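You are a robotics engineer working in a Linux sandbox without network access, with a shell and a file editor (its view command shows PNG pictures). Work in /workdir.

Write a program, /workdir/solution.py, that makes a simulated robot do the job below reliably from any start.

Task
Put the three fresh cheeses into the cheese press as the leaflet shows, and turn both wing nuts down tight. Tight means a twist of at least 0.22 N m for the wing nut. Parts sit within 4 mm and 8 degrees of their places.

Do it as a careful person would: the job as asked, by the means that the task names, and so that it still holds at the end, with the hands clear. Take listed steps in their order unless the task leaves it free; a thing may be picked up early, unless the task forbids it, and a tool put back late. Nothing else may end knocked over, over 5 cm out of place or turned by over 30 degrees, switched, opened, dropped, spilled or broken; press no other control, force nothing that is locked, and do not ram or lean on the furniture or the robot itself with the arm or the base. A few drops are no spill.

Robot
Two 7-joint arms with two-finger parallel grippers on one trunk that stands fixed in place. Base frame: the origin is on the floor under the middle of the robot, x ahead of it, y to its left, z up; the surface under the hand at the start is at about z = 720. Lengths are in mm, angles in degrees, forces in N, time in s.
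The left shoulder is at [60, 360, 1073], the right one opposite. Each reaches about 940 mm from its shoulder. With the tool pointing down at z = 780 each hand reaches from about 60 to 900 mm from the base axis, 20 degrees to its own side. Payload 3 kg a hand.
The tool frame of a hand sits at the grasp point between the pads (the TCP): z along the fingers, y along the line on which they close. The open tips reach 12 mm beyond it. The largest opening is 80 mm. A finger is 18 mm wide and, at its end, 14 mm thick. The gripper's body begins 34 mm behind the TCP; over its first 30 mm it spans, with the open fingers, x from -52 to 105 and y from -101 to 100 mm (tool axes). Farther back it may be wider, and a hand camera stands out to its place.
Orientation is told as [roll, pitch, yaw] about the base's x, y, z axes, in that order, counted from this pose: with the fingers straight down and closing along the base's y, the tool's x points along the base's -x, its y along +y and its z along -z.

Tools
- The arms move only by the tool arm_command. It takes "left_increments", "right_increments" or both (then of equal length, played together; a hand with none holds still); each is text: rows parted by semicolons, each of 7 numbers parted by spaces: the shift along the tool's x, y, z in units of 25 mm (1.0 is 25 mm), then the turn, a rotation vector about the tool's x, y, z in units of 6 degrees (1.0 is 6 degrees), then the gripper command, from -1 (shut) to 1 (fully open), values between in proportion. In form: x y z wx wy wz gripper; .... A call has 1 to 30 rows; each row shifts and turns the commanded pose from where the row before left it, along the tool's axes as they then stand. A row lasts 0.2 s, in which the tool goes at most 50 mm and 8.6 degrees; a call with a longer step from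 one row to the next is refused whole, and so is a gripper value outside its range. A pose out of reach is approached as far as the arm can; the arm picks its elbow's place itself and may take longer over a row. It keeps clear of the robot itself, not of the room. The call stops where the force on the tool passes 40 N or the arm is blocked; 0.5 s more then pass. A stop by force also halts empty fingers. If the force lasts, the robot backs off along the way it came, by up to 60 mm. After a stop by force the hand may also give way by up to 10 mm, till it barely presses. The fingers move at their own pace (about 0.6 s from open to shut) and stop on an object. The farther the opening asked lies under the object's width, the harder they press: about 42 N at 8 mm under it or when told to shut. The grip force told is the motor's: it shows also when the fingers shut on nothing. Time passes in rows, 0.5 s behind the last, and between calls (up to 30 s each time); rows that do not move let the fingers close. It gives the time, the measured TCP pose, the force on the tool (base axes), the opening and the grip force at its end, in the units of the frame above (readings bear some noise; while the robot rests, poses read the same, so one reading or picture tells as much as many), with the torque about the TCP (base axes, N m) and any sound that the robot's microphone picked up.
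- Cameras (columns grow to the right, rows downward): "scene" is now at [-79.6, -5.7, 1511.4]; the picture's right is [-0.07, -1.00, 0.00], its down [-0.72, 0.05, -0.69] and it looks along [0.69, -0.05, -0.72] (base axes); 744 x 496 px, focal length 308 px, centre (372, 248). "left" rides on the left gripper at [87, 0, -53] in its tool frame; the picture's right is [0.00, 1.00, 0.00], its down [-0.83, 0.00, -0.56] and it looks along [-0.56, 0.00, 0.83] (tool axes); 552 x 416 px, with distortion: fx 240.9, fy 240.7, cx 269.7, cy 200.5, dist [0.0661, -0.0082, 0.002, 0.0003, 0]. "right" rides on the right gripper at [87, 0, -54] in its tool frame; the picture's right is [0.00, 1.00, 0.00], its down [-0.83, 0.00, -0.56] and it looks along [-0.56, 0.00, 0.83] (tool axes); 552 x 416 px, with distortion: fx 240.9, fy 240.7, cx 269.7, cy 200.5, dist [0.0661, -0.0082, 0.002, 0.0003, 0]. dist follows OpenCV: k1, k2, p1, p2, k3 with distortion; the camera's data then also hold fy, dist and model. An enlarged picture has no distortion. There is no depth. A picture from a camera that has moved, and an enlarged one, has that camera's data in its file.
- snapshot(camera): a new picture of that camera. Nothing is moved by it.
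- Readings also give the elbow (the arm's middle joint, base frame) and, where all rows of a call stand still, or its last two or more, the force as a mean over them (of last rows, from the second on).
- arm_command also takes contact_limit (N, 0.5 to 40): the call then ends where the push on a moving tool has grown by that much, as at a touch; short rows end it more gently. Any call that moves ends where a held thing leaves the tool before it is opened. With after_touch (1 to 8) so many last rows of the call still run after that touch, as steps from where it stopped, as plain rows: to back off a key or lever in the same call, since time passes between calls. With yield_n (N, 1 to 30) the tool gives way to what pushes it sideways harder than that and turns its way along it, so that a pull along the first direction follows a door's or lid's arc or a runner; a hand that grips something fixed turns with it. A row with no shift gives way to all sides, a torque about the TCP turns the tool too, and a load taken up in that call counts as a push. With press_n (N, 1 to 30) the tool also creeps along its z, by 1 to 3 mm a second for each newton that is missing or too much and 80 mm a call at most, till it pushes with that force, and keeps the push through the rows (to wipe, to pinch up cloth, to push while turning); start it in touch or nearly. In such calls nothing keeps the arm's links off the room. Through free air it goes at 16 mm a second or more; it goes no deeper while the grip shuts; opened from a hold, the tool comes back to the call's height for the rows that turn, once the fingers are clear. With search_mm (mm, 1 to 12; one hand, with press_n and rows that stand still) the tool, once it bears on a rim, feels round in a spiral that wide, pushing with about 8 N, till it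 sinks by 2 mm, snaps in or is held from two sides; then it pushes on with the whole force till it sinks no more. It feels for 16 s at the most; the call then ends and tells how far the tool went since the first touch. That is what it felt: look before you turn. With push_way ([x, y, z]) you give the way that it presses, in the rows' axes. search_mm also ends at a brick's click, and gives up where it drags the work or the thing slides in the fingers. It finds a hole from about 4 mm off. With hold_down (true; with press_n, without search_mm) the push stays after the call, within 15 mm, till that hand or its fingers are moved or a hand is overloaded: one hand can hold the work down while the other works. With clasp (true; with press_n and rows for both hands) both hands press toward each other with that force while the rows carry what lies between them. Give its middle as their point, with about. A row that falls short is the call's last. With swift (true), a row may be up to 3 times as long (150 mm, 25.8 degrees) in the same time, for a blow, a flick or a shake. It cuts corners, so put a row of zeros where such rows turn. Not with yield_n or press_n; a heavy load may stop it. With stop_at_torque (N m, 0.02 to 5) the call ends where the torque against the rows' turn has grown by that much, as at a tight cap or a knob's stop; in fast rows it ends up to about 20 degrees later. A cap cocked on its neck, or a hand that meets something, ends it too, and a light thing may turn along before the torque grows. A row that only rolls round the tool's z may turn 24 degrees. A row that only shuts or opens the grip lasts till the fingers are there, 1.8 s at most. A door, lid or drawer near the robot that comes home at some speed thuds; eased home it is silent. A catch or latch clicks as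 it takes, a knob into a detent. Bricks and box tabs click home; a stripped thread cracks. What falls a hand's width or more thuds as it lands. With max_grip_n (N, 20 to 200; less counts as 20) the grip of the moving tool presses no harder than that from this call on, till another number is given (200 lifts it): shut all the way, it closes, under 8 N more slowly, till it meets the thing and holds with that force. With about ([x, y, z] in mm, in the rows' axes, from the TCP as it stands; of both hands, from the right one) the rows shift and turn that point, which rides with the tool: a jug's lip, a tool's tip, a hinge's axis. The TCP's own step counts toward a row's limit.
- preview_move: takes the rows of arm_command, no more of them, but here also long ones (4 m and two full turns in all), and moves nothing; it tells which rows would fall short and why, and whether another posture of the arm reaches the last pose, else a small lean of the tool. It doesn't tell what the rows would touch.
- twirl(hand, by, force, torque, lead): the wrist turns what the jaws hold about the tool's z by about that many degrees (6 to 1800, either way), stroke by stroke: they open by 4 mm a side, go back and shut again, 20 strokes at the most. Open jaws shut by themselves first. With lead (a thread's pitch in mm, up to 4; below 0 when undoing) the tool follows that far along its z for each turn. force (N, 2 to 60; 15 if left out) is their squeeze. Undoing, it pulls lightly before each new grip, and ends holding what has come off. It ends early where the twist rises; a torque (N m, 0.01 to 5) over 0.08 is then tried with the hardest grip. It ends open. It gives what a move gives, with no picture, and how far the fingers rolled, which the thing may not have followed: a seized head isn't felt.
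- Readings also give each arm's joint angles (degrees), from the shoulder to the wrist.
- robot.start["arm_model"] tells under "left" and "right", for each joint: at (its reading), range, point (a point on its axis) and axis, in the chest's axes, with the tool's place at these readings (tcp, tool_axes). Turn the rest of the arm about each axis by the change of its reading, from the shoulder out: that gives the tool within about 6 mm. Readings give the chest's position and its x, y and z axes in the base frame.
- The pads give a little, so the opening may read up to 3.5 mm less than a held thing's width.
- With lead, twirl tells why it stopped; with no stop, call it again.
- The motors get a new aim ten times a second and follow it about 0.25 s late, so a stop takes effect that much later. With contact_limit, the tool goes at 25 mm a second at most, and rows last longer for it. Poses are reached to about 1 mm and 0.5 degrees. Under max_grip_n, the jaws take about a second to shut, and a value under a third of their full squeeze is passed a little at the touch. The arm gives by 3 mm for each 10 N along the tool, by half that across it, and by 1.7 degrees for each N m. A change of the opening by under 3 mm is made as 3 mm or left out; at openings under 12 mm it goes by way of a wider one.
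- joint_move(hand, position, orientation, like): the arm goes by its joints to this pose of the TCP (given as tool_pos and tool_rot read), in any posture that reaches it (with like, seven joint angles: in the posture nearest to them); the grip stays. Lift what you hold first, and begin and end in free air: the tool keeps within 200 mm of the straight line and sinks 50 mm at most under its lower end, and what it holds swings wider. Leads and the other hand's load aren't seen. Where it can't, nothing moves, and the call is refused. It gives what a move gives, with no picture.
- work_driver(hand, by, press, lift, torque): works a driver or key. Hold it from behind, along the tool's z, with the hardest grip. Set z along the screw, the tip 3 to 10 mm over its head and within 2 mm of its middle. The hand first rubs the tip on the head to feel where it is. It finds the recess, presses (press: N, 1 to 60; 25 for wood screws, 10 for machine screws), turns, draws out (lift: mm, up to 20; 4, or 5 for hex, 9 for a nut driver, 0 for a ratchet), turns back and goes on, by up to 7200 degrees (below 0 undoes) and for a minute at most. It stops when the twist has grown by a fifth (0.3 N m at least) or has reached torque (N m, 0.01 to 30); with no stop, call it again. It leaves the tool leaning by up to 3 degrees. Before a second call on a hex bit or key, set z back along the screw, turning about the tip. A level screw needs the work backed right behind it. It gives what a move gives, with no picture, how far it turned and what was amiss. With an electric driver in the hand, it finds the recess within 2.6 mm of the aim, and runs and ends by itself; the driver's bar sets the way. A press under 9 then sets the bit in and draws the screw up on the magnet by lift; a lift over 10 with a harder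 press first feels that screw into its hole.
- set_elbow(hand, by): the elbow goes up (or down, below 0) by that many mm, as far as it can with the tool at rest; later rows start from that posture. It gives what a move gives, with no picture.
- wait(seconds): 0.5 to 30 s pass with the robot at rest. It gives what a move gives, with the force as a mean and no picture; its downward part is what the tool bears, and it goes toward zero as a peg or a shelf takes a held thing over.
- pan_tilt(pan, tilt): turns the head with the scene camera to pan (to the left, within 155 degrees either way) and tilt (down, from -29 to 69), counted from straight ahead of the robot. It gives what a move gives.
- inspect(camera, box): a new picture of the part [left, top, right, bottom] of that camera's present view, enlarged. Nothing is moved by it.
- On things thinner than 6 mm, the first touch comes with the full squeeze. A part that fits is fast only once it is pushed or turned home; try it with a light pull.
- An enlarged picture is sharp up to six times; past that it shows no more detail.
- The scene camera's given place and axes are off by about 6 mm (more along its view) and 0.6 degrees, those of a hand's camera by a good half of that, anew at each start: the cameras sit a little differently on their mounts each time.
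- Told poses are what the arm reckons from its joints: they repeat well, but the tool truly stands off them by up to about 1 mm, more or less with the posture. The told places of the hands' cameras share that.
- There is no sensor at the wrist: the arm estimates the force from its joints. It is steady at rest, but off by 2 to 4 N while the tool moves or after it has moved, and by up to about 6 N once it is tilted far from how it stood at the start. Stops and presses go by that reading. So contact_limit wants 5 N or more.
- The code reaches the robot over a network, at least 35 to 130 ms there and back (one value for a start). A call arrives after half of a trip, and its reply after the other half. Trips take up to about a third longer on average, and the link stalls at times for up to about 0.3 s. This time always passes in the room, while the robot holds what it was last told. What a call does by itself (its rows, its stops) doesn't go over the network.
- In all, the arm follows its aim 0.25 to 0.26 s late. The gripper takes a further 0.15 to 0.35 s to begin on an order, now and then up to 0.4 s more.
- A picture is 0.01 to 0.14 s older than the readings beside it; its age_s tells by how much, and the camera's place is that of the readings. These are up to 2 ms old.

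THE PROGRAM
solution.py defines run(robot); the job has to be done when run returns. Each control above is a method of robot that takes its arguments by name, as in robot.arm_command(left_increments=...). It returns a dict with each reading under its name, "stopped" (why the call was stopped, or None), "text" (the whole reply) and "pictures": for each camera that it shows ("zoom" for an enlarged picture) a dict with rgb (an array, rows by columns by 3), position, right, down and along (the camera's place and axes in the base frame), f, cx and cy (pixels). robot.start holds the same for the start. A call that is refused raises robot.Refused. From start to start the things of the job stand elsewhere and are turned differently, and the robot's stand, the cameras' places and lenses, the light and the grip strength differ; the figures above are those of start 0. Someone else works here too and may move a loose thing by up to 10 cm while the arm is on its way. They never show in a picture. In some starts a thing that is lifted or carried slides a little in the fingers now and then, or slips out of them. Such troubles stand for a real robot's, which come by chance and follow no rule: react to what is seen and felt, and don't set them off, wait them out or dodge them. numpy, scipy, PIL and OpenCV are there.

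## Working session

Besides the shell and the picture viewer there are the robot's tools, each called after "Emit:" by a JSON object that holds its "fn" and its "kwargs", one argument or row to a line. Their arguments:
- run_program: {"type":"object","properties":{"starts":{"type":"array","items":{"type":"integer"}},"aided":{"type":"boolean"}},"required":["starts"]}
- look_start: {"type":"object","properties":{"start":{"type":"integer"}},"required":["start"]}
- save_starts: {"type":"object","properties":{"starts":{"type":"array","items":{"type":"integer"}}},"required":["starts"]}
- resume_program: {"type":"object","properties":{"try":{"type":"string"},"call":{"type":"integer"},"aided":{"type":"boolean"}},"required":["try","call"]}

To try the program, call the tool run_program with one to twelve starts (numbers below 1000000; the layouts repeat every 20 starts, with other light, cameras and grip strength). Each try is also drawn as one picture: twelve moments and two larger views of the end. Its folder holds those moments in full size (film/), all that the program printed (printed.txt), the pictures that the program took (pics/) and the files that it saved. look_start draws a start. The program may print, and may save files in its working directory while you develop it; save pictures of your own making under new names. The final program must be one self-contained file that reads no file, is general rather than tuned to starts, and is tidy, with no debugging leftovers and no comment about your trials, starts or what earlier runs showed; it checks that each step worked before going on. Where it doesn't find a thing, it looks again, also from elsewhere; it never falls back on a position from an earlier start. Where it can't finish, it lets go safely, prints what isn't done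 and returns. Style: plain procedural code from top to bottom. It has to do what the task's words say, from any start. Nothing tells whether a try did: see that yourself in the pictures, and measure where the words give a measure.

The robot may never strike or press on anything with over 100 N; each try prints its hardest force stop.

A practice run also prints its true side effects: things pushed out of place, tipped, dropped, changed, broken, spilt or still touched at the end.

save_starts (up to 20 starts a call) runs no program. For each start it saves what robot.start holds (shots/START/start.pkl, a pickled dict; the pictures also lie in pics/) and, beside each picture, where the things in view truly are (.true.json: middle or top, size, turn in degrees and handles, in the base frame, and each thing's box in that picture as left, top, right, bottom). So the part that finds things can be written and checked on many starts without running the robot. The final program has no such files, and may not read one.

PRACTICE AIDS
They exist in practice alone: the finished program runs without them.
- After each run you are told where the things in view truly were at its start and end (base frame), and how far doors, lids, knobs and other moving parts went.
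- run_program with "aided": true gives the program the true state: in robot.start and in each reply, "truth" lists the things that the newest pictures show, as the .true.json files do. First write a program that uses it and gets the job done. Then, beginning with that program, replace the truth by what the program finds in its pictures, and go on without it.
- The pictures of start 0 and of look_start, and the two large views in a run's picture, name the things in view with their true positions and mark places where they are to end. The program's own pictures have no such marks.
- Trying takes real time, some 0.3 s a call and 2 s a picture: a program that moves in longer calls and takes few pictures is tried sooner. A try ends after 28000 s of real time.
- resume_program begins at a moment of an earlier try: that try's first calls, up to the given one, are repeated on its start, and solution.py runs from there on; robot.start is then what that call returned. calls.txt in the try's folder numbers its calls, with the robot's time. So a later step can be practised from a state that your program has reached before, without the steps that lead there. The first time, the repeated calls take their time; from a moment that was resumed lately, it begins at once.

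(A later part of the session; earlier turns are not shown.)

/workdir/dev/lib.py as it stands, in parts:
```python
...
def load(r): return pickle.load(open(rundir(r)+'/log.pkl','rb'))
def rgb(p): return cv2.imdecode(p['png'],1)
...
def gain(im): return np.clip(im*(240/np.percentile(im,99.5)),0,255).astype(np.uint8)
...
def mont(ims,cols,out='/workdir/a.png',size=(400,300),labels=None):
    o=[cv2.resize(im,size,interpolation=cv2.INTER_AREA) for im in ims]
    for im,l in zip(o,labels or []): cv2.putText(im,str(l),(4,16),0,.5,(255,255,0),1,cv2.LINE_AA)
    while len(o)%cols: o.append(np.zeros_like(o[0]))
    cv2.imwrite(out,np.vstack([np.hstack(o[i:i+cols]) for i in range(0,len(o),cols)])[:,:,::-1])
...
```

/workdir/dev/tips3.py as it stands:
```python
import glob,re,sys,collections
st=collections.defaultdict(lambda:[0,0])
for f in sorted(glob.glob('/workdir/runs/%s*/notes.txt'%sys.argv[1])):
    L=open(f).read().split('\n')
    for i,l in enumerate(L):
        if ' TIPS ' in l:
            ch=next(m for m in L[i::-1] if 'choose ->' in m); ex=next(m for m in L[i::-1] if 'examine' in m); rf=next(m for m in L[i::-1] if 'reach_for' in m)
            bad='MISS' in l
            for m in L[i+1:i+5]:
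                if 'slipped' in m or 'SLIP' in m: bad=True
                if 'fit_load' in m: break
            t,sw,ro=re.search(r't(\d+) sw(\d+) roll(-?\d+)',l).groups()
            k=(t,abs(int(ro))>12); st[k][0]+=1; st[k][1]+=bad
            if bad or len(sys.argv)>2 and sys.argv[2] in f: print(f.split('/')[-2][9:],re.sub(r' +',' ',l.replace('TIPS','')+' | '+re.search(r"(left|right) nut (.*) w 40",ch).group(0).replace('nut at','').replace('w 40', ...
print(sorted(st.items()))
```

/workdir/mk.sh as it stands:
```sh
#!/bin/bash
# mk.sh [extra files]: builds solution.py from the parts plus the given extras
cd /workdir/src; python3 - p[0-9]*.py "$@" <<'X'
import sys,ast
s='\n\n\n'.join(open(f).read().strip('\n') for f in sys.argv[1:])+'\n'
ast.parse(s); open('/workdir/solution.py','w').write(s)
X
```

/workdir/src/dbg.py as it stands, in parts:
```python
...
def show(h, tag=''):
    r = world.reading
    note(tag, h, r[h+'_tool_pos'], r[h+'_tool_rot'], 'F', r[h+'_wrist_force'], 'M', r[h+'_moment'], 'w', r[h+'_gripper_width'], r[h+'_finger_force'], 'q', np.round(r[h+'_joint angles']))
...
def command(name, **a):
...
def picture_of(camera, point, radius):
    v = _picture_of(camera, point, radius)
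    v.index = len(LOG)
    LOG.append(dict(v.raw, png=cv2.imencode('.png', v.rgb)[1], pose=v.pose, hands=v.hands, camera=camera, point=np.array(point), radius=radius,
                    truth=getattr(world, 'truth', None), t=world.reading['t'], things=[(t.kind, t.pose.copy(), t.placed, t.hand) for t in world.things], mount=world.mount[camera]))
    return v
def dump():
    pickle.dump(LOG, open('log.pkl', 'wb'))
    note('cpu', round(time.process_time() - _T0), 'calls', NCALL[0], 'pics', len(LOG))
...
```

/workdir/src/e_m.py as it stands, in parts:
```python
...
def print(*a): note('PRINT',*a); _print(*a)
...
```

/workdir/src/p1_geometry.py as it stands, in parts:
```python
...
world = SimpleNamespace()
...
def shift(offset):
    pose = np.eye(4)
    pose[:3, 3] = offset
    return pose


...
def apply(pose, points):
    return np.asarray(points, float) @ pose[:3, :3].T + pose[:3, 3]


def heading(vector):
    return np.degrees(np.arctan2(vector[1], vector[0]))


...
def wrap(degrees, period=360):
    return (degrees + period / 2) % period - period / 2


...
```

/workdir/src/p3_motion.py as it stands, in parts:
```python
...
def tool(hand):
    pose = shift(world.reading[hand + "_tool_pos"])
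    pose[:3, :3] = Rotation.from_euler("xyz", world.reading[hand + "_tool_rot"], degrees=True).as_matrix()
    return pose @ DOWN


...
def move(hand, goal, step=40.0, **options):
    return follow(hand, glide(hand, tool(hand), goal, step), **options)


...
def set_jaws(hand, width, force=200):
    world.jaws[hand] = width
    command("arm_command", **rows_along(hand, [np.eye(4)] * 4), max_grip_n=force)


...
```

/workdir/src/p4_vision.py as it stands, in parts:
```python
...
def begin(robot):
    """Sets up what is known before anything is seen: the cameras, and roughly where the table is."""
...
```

```bash
cd /workdir; sed -i "s/rf=next(m for m in L\[i::-1\] if 'reach_for' in m)/rf=next((m for m in L[i:max(i-4,0):-1] if 'reach_for' in m),'reach_for')/" dev/tips3.py; python3 dev/tips3.py 052 start121; sed -n 20,40p runs/052_start121/notes.txt | cut -c1-180
```

```text
120 1114.9 20 t78 sw12 roll-20 a2 e-0.5 MISS [0.0] 17.4 | right [595. -1. 729.] lean 90 hold [-2. -5. 13.] 78 [-1.8 -0.9 -0.1]  BAD
120 1597.6 35 t115 sw7 roll1 a-0 e0.7 MISS [48.1] 0.1 | left [589. 55. 733.] lean 121 hold [ 0. -7. 11.] 115 [-0.3 -1.1 -0.3]  BAD
121  134.3 20 t84 sw6 roll-2 a0 e-0.3 [40.6, 40.6, 40.6] 18.2 | right [ 787. -302. 739.] lean 91 hold [ 0. 7. 15.] 84 [-0.9 2. 0.1]  
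121  180.8 35 t78 sw12 roll20 a2 e-1.3 [38.9, 38.9, 38.9] 31.1 | right [ 785. -301. 739.] lean 89 hold [-2. 5. 13.] 78 [0.2 2.2 0.1]  
121  213.0 20 t84 sw5 roll20 a-2 e-0.5 [39.6, 39.6, 39.6] 17.7 | right [ 789. -297. 741.] lean 89 hold [-1. 3. 16.] 84 [2.4 1.5 2.1]  
121  245.6 35 t84 sw5 roll19 a-2 e1.0 [39.4, 39.4, 39.4] 30.9 | right [ 788. -296. 740.] lean 89 hold [-1. 3. 16.] 84 [1.9 1.7 1.2]  
121  294.1 20 t84 sw6 roll19 a-0 e0.4 [39.4, 39.4, 39.4] 18.5 | right [ 787. -295. 739.] lean 90 hold [-1. 4. 14.] 84 [-0.5 0.8 -0.1]  
121  325.7 35 t78 sw12 roll19 a2 e0.7 [39.4, 39.4, 39.4] 31.2 | right [ 787. -294. 740.] lean 90 hold [-1. 4. 13.] 78 [1.6 1.6 1.1]  
121  358.6 20 t84 sw6 roll18 a-2 e-0.6 [39.6, 39.6, 39.6] 18.0 | right [ 788. -293. 741.] lean 90 hold [-1. 3. 16.] 84 [2.4 1. 1.7]  
121  390.5 35 t84 sw6 roll19 a-2 e-0.6 [39.4, 39.4, 39.4] 31.1 | right [ 787. -291. 741.] lean 90 hold [-1. 3. 16.] 84 [2.3 1.2 1.5]  
121  440.0 20 t115 sw30 roll2 a-2 e-1.1 [40.8, 40.8, 40.8] 18.0 | right [ 831. -175. 729.] lean 85 hold [-0. 7. 13.] 115 [0.5 1.7 0.9]  
121  511.8 20 t115 sw8 roll-1 a2 e0.8 [41.0, 41.0, 41.0] 18.0 | left [583. 39. 734.] lean 123 hold [-0. 7. 9.] 115 [ 1.1 -0.4 -0.4]  
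121  574.4 20 t115 sw7 roll-1 a-0 e-0.8 [41.0, 41.0, 41.0] 18.5 | left [581. -0. 733.] lean 122 hold [ 0. 7. 11.] 115 [ 0.8 -0.2 -0.4]  
121  635.3 20 t115 sw8 roll2 a0 e0.1 [41.0, 41.0, 41.0] 18.0 | left [580. -21. 734.] lean 123 hold [-0. 7. 11.] 115 [ 0.7 -0.9 -0.1]  
121  697.3 20 t115 sw7 roll-1 a-0 e-1.3 [41.0, 41.0, 41.0] 17.6 | left [580. 0. 733.] lean 121 hold [ 0. 7. 11.] 115 [ 1. -0.5 -0.3]  
121  760.4 20 t115 sw8 roll1 a-0 e-0.2 [41.0, 41.0, 41.0] 18.7 | left [579. -20. 734.] lean 123 hold [-0. 7. 11.] 115 [ 0.8 -1.1 -0.2]  
121  819.9 20 t115 sw8 roll1 a0 e1.1 [41.0, 41.0, 41.0] 18.0 | left [581. -1. 734.] lean 123 hold [-0. 7. 11.] 115 [ 0.9 -0.9 -0.2]  
121  879.3 20 t115 sw7 roll-0 a-0 e-0.1 [41.0, 41.0, 41.0] 17.7 | left [581. -20. 733.] lean 122 hold [ 0. 7. 11.] 115 [ 0.4 -0.9 -0.3]  
121  943.4 20 t115 sw7 roll2 a0 e-0.3 [41.0, 41.0, 41.0] 17.7 | left [581. -1. 734.] lean 123 hold [-0. 7. 11.] 115 [ 0.7 -1.1 -0. ]  
121 1004.9 20 t115 sw7 roll-1 a0 e-0.2 [41.0, 41.0, 41.0] 18.0 | left [580. -20. 733.] lean 122 hold [ 0. 7. 11.] 115 [ 1.2 -0.3 -0.3]  
121 1060.7 20 t67 sw23 roll18 a2 e1.4 MISS [10.5] 16.6 | left [587. -6. 729.] lean 89 hold [-2. 6. 14.] 67 [ 0.6 -0. 0.1]  BAD
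121 1179.7 35 t78 sw12 roll18 a2 e0.1 [39.3, 39.3, 39.3] 30.9 | left [579. -9. 729.] lean 90 hold [-2. 5. 13.] 78 [-0.8 -1.1 -0. ]  
121 1215.3 20 t67 sw23 roll19 a2 e-0.6 [39.6, 13.3, 0.0] 17.1 | left [578. -7. 731.] lean 90 hold [-2. 4. 14.] 67 [-4.5 2.5 1.8]  
121 1331.2 35 t78 sw13 roll-18 a2 e0.0 [39.8, 39.8, 39.8] 31.5 | right [585. 41. 729.] lean 90 hold [ 2. 5. 13.] 78 [ 0.1 0. -0. ]  
121 1396.7 20 t78 sw12 roll-18 a2 e1.1 [39.6, 39.6, 39.6] 18.3 | right [587. 43. 729.] lean 90 hold [ 2. 5. 13.] 78 [-0.8 0.4 -0. ]  
121 1430.1 35 t78 sw13 roll-19 a0 e-0.5 [39.4, 39.4, 39.4] 31.2 | right [584. 43. 730.] lean 91 hold [ 2. 5. 15.] 78 [-1.6 -0.2 0.9]  
121 1462.7 20 t67 sw23 roll-19 a2 e1.0 MISS [10.9] 18.3 | right [583. 45. 731.] lean 90 hold [ 1. 4. 14.] 67 [-7.7 -0.2 2.1]  BAD
121 1511.9 35 t78 sw11 roll-18 a-2 e0.1 [39.3, 39.3, 39.3] 31.1 | left [597. 49. 729.] lean 88 hold [ 2. 5. 17.] 78 [ 1. -0.5 0.4]  
122  185.6 35 t84 sw6 roll20 a-2 e1.0 MISS [0.0] 0.1 | right [ 816. -403. 739.] lean 90 hold [-2. 4. 17.] 84 [ 0.9 0.3 -0. ]  BAD
124  246.1 20 t78 sw12 roll-19 a-2 e-0.8 MISS [27.2] 15.8 | right [ 624. -124. 731.] lean 90 hold [ 1. 3. 17.] 78 [-2.6 -1.2 1.7]  BAD
124  417.4 35 t67 sw23 roll20 a2 e0.6 MISS [0.0] 20.8 | right [625. -52. 731.] lean 90 hold [-1. 4. 14.] 67 [-5. 0.1 1.8]  BAD
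124  653.3 35 t67 sw23 roll-19 a2 e0.0 MISS [0.0] 21.6 | right [ 627. -149. 730.] lean 90 hold [ 2. 5. 14.] 67 [-2.7 0.4 0.7]  BAD
128  191.9 20 t78 sw12 roll-20 a-2 e0.6 MISS [10.8] 18.0 | right [ 718. -299. 743.] lean 90 hold [ 1. 3. 17.] 78 [-2.7 -1.7 1.8]  BAD
128  541.6 35 t67 sw23 roll-19 a2 e0.9 MISS [0.0] 19.5 | right [589. -62. 731.] lean 90 hold [ 2. 4. 14.] 67 [-3.1 -1.3 1.5]  BAD
132  237.1 20 t67 sw23 roll19 a2 e-1.0 MISS [0.0] 18.7 | left [576. 38. 730.] lean 90 hold [-2. 5. 14.] 67 [-3.7 -0.5 1.1]  BAD
132  907.5 20 t67 sw23 roll-18 a2 e0.2 MISS [10.6] 17.3 | right [ 581. -111. 730.] lean 90 hold [-2. -5. 14.] 67 [-2.9 -0.9 0.4]  BAD
77  870.6 35 t67 sw23 roll-19 a2 e1.4 MISS [0.0] 20.2 | right [587. -70. 730.] lean 90 hold [-2. -5. 14.] 67 [-3.7 -0.8 0.8]  BAD
77 1121.3 20 t67 sw23 roll-20 a2 e0.4 MISS [0.0] 20.5 | right [567. 188. 730.] lean 90 hold [ 2. 5. 14.] 67 [-3.4 -2.4 0.9]  BAD
77 1267.6 35 t78 sw11 roll18 a2 e1.0 MISS [42.8] 0.0 | left [575. 120. 729.] lean 89 hold [-2. 5. 13.] 78 [-1.6 -0.6 0.1]  BAD
[(('115', False), [69, 1]), (('20', False), [1, 0]), (('20', True), [3, 0]), (('35', True), [2, 0]), (('45', False), [8, 0]), (('55', False), [2, 0]), (('55', True), [6, 0]), (('67', True), [12, 9]), (('78', False), [1, 0]), (('78', True), [45, 4]), (('84', False), [2, 0]), (('84', True), [12, 1]), (('90', True), [3, 0])]
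 213.0 TIPS 20 t84 sw5 roll20 a-2 e-0.5 [39.6, 39.6, 39.6] 17.7
 214.6 fit_load #37 0.80 d [-2.   1.9 -1.6] [ 1.5 -0.2 -1. ] ERR [0.4 1.5 0.5] tilt 89.4/90
 216.4 HELD 39.6 [[-3.0, 10.0], [-4.9, -3.2]]
 223.0 examine nut #38 0.70 d [ 0.9 -0.8 -0. ] [-0.1  0.1  0.6] ERR [2.  1.6 1.3] tilt 89.4/90
 223.0 choose ->('board', 0) right nut at [ 788. -296.  740.] lean 89 hold [-1.  3. 16.] 84 w 40 sw 1,5 roll 122 cpu 44
 228.8 examine nut #39 0.72 d [-0.1  0.2 -0. ] [-0.1  0.1  0.3] ERR [1.9 1.8 1.3] tilt 89.5/90
 230.3 examine nut #40 0.71 d [-0.  -0.1 -0.1] [-0.1 -0.1 -0.1] ERR [1.9 1.7 1.2] tilt 89.4/90
 245.6 TIPS 35 t84 sw5 roll19 a-2 e1.0 [39.4, 39.4, 39.4] 30.9
 247.2 fit_load #41 0.80 d [-1.4  1.9 -0. ] [ 2.  -0.1 -0.3] ERR [0.4 1.8 1.2] tilt 90.1/90
 249.0 HELD 39.4 [[-4.4, 9.3], [-5.8, -3.1]]
 255.6 examine nut #42 0.59 d [ 2.8 -1.2 -0. ] [-0.2  0.   0.2] ERR [2.3 0.5 2.7] tilt 89.5/90
 264.9 examine nut #43 0.54 d [-2.4 -0.4 -2.7] [-1.7  0.7 -0.4] ERR [-0.2  0.1 -0. ] tilt 89.9/90
 264.9 choose ->('board', 0) right nut at [ 787. -295.  739.] lean 90 hold [-1.  4. 14.] 84 w 40 sw 1,6 roll 121 cpu 48
 277.0 examine nut #45 0.80 d [-0.6  1.1  0. ] [0.1 0.1 0.4] ERR [-0.7  1.3 -0.1] tilt 90.0/90
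 278.6 examine nut #46 0.76 d [ 0.2 -0.5 -0. ] [ 0.  -0.  -0.1] ERR [-0.5  0.8 -0.1] tilt 90.0/90
 287.8   STOP arm_command stopped in row 8 (right hand): the force on the tool changed by as much as was asked; the commanded pose now l
 294.1 TIPS 20 t84 sw6 roll19 a-0 e0.4 [39.4, 39.4, 39.4] 18.5
 295.7 fit_load #47 0.83 d [ 0.4  1.4 -0.2] [ 0.5 -0.6 -0.5] ERR [0.4 1.8 0.8] tilt 89.5/90
 297.5 HELD 39.4 [[0.5, 10.4], [-1.4, -2.8]]
 304.3 examine nut #48 0.76 d [ 1.5  0.5 -0. ] [-0.2  0.1  0.6] ERR [1.3 2.2 1.2] tilt 89.6/90
 304.3 choose ->('board', 0) right nut at [ 787. -294.  740.] lean 90 hold [-1.  4. 13.] 78 w 40 sw 2,11 roll 122 cpu 50
```

```bash
cd /workdir; tail -22 runs/052_start122/notes.txt | cut -c1-200; ls runs/052_start122 runs/052_start122/pics | head -20; tail -32 runs/052_start122/calls.txt | cut -c1-150 | head -16
```

```text
  39.9   joint_move right [-43. -25.  22. 150.  11.  54. -30.] -> [-28. -23.   7. 151.   4.  52. -24.] [430.0, -499.7, 1019.7] 1.2s
 106.6 examine nut #23 0.74 d [1.  0.6 3.6] [-4.   1.5  0.3] ERR [ 1.2 -0.5 -0. ] tilt 91.0/90
 106.6 choose ->('board', 0) right nut at [ 836. -473.  739.] lean 91 hold [ 0.  7. 17.] 55 w 40 sw -18,-31 roll 112 cpu 37
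 121.7 examine nut #25 0.75 d [-0.5 -0.8  0. ] [-0.1 -0.2  0.2] ERR [ 0.7 -1.3 -0. ] tilt 91.3/90
 123.2 examine nut #26 0.75 d [-0.1  0.3 -0.1] [0.1 0.2 0.3] ERR [ 0.5 -1.1 -0. ] tilt 91.0/90
 136.6   STOP arm_command stopped in row 4 (right hand): the held thing left the tool; the commanded pose is now the measured one
 137.8 TIPS 20 t55 sw36 roll-1 a-2 e-0.7 [39.5, 32.4, 6.9] 16.8
 166.1 examine nut #28 0.67 d [-2.5  3.1  4.4] [ -7.8 -23.7  -0.9] ERR [ 0.3  0.1 -0. ] tilt 89.8/90
 166.1 choose ->('board', 0) right nut at [ 816. -403.  739.] lean 90 hold [-2.  4. 17.] 84 w 40 sw -6,2 roll -151 cpu 42
 173.3 examine nut #30 0.81 d [ 0.8  0.2 -0. ] [0.1 0.1 1.9] ERR [ 0.7  0.4 -0. ] tilt 89.8/90
 174.7 examine nut #31 0.79 d [ 0.2 -0.1  0. ] [-0.   0.4  0.3] ERR [ 0.9  0.3 -0. ] tilt 89.9/90
 184.2   STOP arm_command stopped in row 2 (right hand): the held thing left the tool; the commanded pose is now the measured one
 185.6 TIPS 35 t84 sw6 roll20 a-2 e1.0 MISS [0.0] 0.1
 198.0   joint_move right [  8. -26. -29. 150. -15.  54.  -9.] -> [-28. -23.   7. 150.   4.  52. -24.] [430.0, -500.2, 1019.9] 1.8s
 218.0 examine nut #33 0.75 d [ 1.7  0.7 -2.4] [ 3.1  0.2 -0.9] ERR [ 1.1 -0.2 -0.4] tilt 123.5/122
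 218.0 choose nut->('board', 0) none cpu 45
 218.0 choose nut->('board', 90) none cpu 46
 232.1 examine nut #35 0.68 d [2.3 1.2 3.5] [  9.3 -21.4   1.3] ERR [ 0.7 -0.1 -0. ] tilt 89.8/90
runs/052_start122:
calls.txt
film
film.png
notes.txt
pics
printed.txt
solution.py

runs/052_start122/pics:
000_left.json
000_left.png
000_right.json
000_right.png
000_scene.json
000_scene.png
001_left.json
001_left.png
002_right.json
002_right.png
107 174.7 s arm_command
108 174.8 s inspect
109 175.6 s arm_command
110 176.4 s arm_command
111 177.2 s arm_command
112 179.9 s arm_command
113 182.3 s arm_command
114 184.2 s arm_command
115 185.6 s wait
116 187.3 s arm_command
117 189.3 s arm_command
118 190.5 s arm_command
119 195.5 s arm_command
120 196.2 s arm_command
121 198.0 s joint_move
122 199.6 s arm_command
```

```bash
cd /workdir/dev; ls ../runs/052_start122/pics | grep png | sed -n '22,40p' | tr '\n' ' '; cat > y.py <<'E'
exec(open('/workdir/dev/lib.py').read())
fs=sorted(glob.glob('/workdir/runs/052_start122/pics/*.png'))
print(len(fs))
ims=[gain(cv2.imread(f)[:,:,::-1]) for f in fs[-14:-2]]
mont(ims,4,labels=[f[-18:] for f in fs[-14:-2]])
E
python3 y.py
```

```text
050_zoom.png 054_zoom.png 057_zoom.png 062_zoom.png 066_zoom.png 069_zoom.png 073_zoom.png 076_zoom.png 080_zoom.png 084_zoom.png 091_zoom.png 093_zoom.png 114_zoom.png 118_zoom.png 122_zoom.png 126_zoom.png 128_zoom.png 148_zoom.png 152_zoom.png 43
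```

View /workdir/a.png

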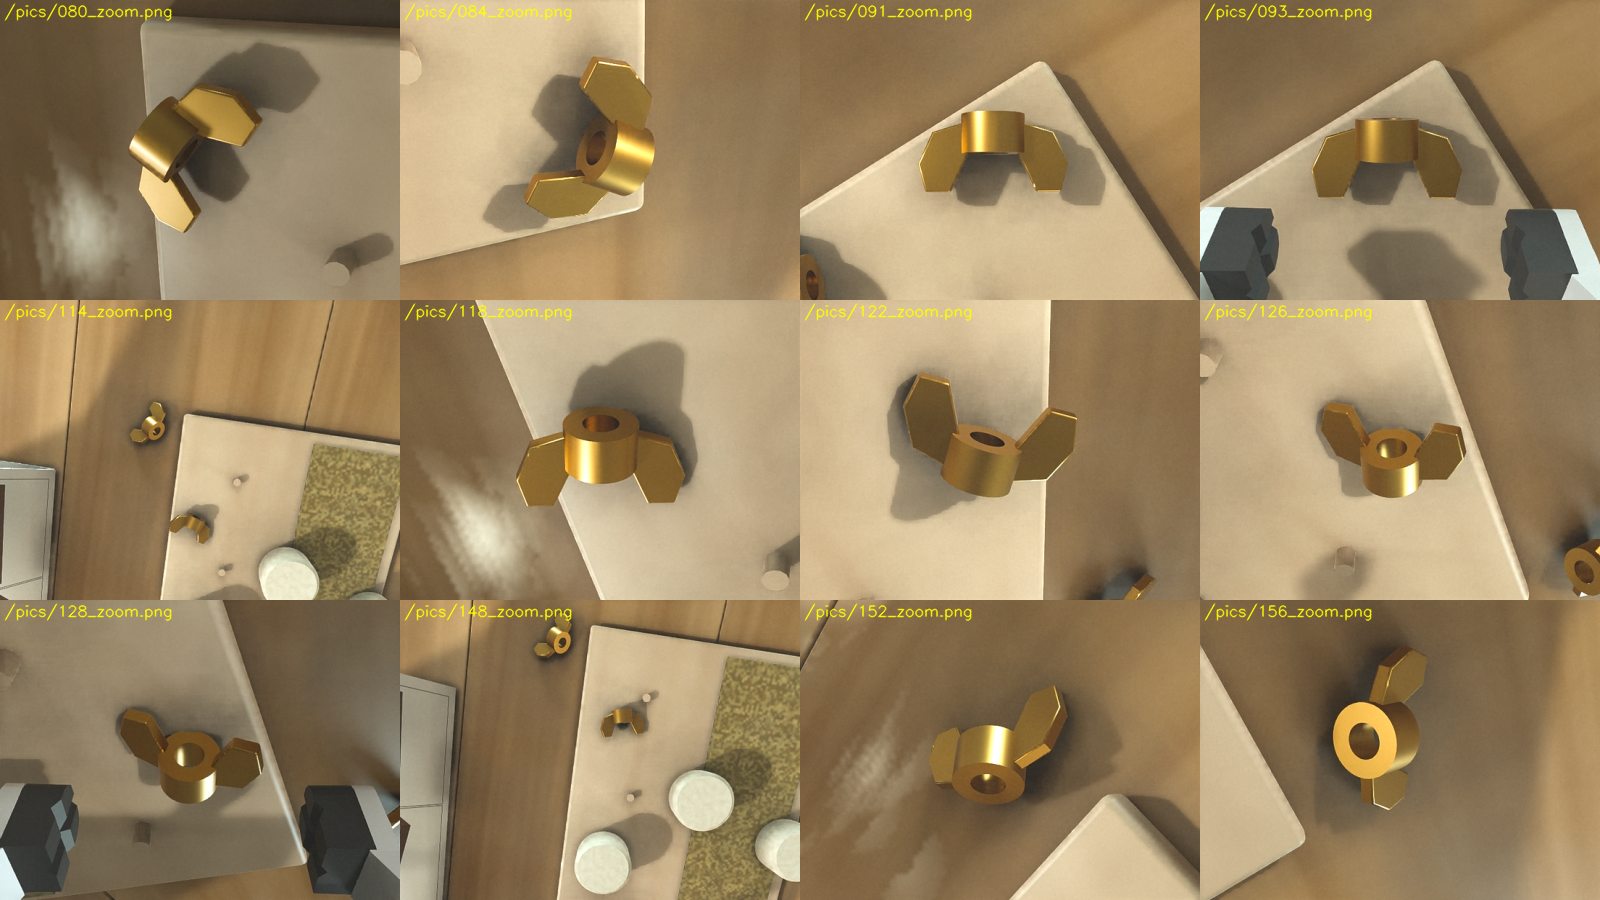

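```bash
cd /workdir; cat > src/e_a.py <<'E'
def run(robot):
    begin(robot); h='right'; world.jaws[h]=55
    def shot(tag):
        show(h,tag)
        picture_of(h,apply(tool(h),(0,0,8)),36); picture_of(h,apply(tool(h),(0,-21,10)),12)
    shot('start')
    for i in range(3):
        command('wait',seconds=.5); show(h,'w')
    for w in (48,44,41,38):
        set_jaws(h,w,35); command('wait',seconds=.5); shot(w)
    move(h,shift(3*Z)@tool(h),1); shot('up')
    dump()
E
./mk.sh dbg.py e_a.py
```

```text
(no output)
```

Emit:
{"fn": "resume_program", "kwargs": {
  "try": "052_start122",
  "call": 113,
  "aided": true
}}

```text
start 122: the program ran to its end; ended at 198 s after 27 calls; force stops 0; side effects: none; picture: runs/053_start122/film.png
truly, at the start (base frame, mm): press bed middle [769.0, -72.0, 802.0], turned -88.0 degrees; cheese mould middle [669.0, 162.0, 761.0], turned 19.0 degrees; fresh cheese middle [629.0, -332.0, 752.0], turned -170.0 degrees; wooden follower middle [774.0, 121.0, 751.0], turned -3.0 degrees; cheese mould middle [840.0, 321.0, 757.0], turned 6.0 degrees; fresh cheese middle [722.0, -363.0, 752.0], turned -86.0 degrees; wooden follower middle [645.0, 378.0, 741.0], turned 26.0 degrees; cheese mould middle [671.0, 259.0, 761.0], turned 164.0 degrees; fresh cheese middle [797.0, -290.0, 750.0], turned 97.0 degrees; wooden follower middle [777.0, 242.0, 751.0], turned -14.0 degrees; press beam middle [647.0, -76.0, 751.0], turned -88.0 degrees; wing nut middle [825.0, -467.0, 739.0], turned -120.0 degrees; wrapped cheese middle [595.0, -720.0, 740.0], turned -94.0 degrees; pasta box middle [690.0, -740.0, 750.0], turned -87.0 degrees
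truly, at the end (base frame, mm): press bed middle [769.0, -72.0, 802.0], turned -88.0 degrees; cheese mould middle [669.0, 162.0, 761.0], turned 19.0 degrees; fresh cheese middle [629.0, -332.0, 752.0], turned -170.0 degrees; wooden follower middle [774.0, 121.0, 751.0], turned -3.0 degrees; cheese mould middle [840.0, 321.0, 757.0], turned 6.0 degrees; fresh cheese middle [722.0, -363.0, 752.0], turned -86.0 degrees; wooden follower middle [645.0, 378.0, 741.0], turned 26.0 degrees; cheese mould middle [671.0, 259.0, 761.0], turned 164.0 degrees; fresh cheese middle [797.0, -290.0, 750.0], turned 97.0 degrees; wooden follower middle [777.0, 242.0, 751.0], turned -14.0 degrees; press beam middle [647.0, -76.0, 751.0], turned -88.0 degrees; wing nut middle [816.0, -411.0, 741.0], turned 139.0 degrees; wing nut middle [873.0, -480.0, 728.0], turned -119.0 degrees; cheese press leaflet middle [1049.0, -212.0, 853.0], turned -89.0 degrees; draining board middle [719.0, -74.0, 731.0], turned -88.0 degrees; label feeder middle [856.0, -750.0, 757.0], turned -90.0 degrees
```

```bash
cd /workdir/dev; cut -c1-170 ../runs/053_start122/notes.txt; cat > y.py <<'E'
exec(open('/workdir/dev/lib.py').read())
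L=load('053')
mont([gain(rgb(p)) for p in L[0::2]+L[1::2]],6,size=(320,240))
E
python3 y.py
```

```text
 182.3 start right [820.3, -385.7, 743.3] [0.0, -6.0, -105.8] F [-0.6, -0.2, 3.8] M [0.1, 0.24, 0.01] w 55.1 0.7 q [ 11.  69. -19.  60.  15.  55. 100.]
 183.8 w right [820.1, -385.8, 743.3] [0.0, -6.0, -105.8] F [1.5, -0.5, 3.7] M [0.08, 0.18, -0.06] w 54.9 0.1 q [ 11.  69. -19.  60.  15.  55. 100.]
 184.8 w right [820.1, -385.8, 743.3] [0.0, -6.0, -105.8] F [1.5, -0.5, 3.6] M [0.06, 0.17, -0.06] w 54.9 0.1 q [ 11.  69. -19.  60.  15.  55. 100.]
 185.9 w right [820.1, -385.8, 743.3] [0.0, -6.0, -105.8] F [1.5, -0.5, 3.7] M [0.07, 0.18, -0.07] w 54.9 0.1 q [ 11.  69. -19.  60.  15.  55. 100.]
 188.5 48 right [820.5, -385.8, 743.3] [-0.1, -5.9, -105.7] F [-0.2, -0.6, 3.7] M [0.03, 0.13, -0.02] w 47.8 0.0 q [ 11.  69. -19.  60.  15.  55. 100.]
 190.9 44 right [819.8, -385.6, 743.3] [-0.2, -5.9, -105.7] F [-0.3, -0.1, 4.1] M [0.04, 0.09, 0.03] w 43.9 0.1 q [ 11.  69. -19.  60.  15.  55. 100.]
 193.3 41 right [820.2, -385.9, 743.2] [-0.2, -5.7, -105.7] F [-0.6, 1.3, 4.1] M [0.01, 0.02, -0.07] w 41.0 0.6 q [ 11.  69. -19.  60.  15.  55. 100.]
 195.9 38 right [820.4, -385.8, 743.3] [-0.3, -6.2, -105.7] F [-1.5, -0.4, 4.0] M [0.07, 0.01, -0.03] w 39.5 16.7 q [ 11.  69. -19.  59.  15.  56. 100.]
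 197.7   STOP arm_command stopped in row 4 (right hand): the held thing left the tool; the commanded pose is now the measured one
 197.7 up right [819.7, -386.9, 744.0] [-0.2, -6.2, -105.7] F [-0.8, -1.5, -0.6] M [0.14, -0.15, -0.11] w 35.8 0.1 q [ 11.  69. -19.  60.  15.  55. 100.]
 197.7 cpu 1 calls 27 pics 12
```

View /workdir/a.png

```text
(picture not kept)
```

```bash
cd /workdir/dev; cat > y.py <<'E'
exec(open('/workdir/dev/lib.py').read())
for d in sorted(glob.glob('/workdir/runs/051*')):
    r=d.split('/')[-1]; L=load(r)
    T=[t for p in L for t in (p['truth'] or []) if 'draining' in t['name']]
    b=[p for k,p,_,_ in L[-1]['things'] if k=='board'][0]
    t=T[-1]; t0=T[0]
    print(r,(b[:3,3]-t['centre'])[:2].round(1),round(wrap(heading(b[:3,0])-t['turn'],90),2) if 'turn' in t else t.keys(),'moved',np.subtract(t['centre'],t0['centre']).round(1),t.get('size'))
print(t)
E
python3 y.py
```

```text
051_start120 [0.5 0.1] dict_keys(['name', 'centre', 'size', 'yaw', 'tilt', 'foot_top_z']) moved [0. 0. 0.] [850.0, 224.0, 22.0]
051_start121 [-0.7 -2.5] dict_keys(['name', 'centre', 'size', 'yaw', 'tilt', 'foot_top_z']) moved [1. 3. 0.] [850.0, 224.0, 22.0]
051_start122 [-0.4 -1.3] dict_keys(['name', 'centre', 'size', 'yaw', 'tilt', 'foot_top_z']) moved [0. 0. 0.] [850.0, 224.0, 22.0]
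051_start123 [0.8 0.1] dict_keys(['name', 'centre', 'size', 'yaw', 'tilt', 'foot_top_z']) moved [0. 0. 0.] [850.0, 224.0, 22.0]
051_start124 [-0.1  0.3] dict_keys(['name', 'centre', 'size', 'yaw', 'tilt', 'foot_top_z']) moved [0. 0. 0.] [850.0, 224.0, 22.0]
051_start125 [-1.2 -0.6] dict_keys(['name', 'centre', 'size', 'yaw', 'tilt', 'foot_top_z']) moved [0. 0. 0.] [850.0, 224.0, 22.0]
051_start126 [ 0.4 -0.3] dict_keys(['name', 'centre', 'size', 'yaw', 'tilt', 'foot_top_z']) moved [ 1. -1.  0.] [850.0, 224.0, 22.0]
051_start127 [0.2 0.6] dict_keys(['name', 'centre', 'size', 'yaw', 'tilt', 'foot_top_z']) moved [1. 0. 0.] [850.0, 224.0, 22.0]
051_start128 [0.3 0.8] dict_keys(['name', 'centre', 'size', 'yaw', 'tilt', 'foot_top_z']) moved [0. 0. 0.] [850.0, 224.0, 22.0]
051_start129 [0.8 0.4] dict_keys(['name', 'centre', 'size', 'yaw', 'tilt', 'foot_top_z']) moved [0. 0. 0.] [850.0, 224.0, 22.0]
051_start132 [0.5 0. ] dict_keys(['name', 'centre', 'size', 'yaw', 'tilt', 'foot_top_z']) moved [0. 0. 0.] [850.0, 224.0, 22.0]
051_start139 [0.8 0.3] dict_keys(['name', 'centre', 'size', 'yaw', 'tilt', 'foot_top_z']) moved [0. 1. 0.] [850.0, 224.0, 22.0]
{'name': 'draining board', 'centre': [720.0, 11.0, 731.0], 'size': [850.0, 224.0, 22.0], 'yaw': -90.0, 'tilt': 0, 'foot_top_z': [720.0, 742.0]}
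```

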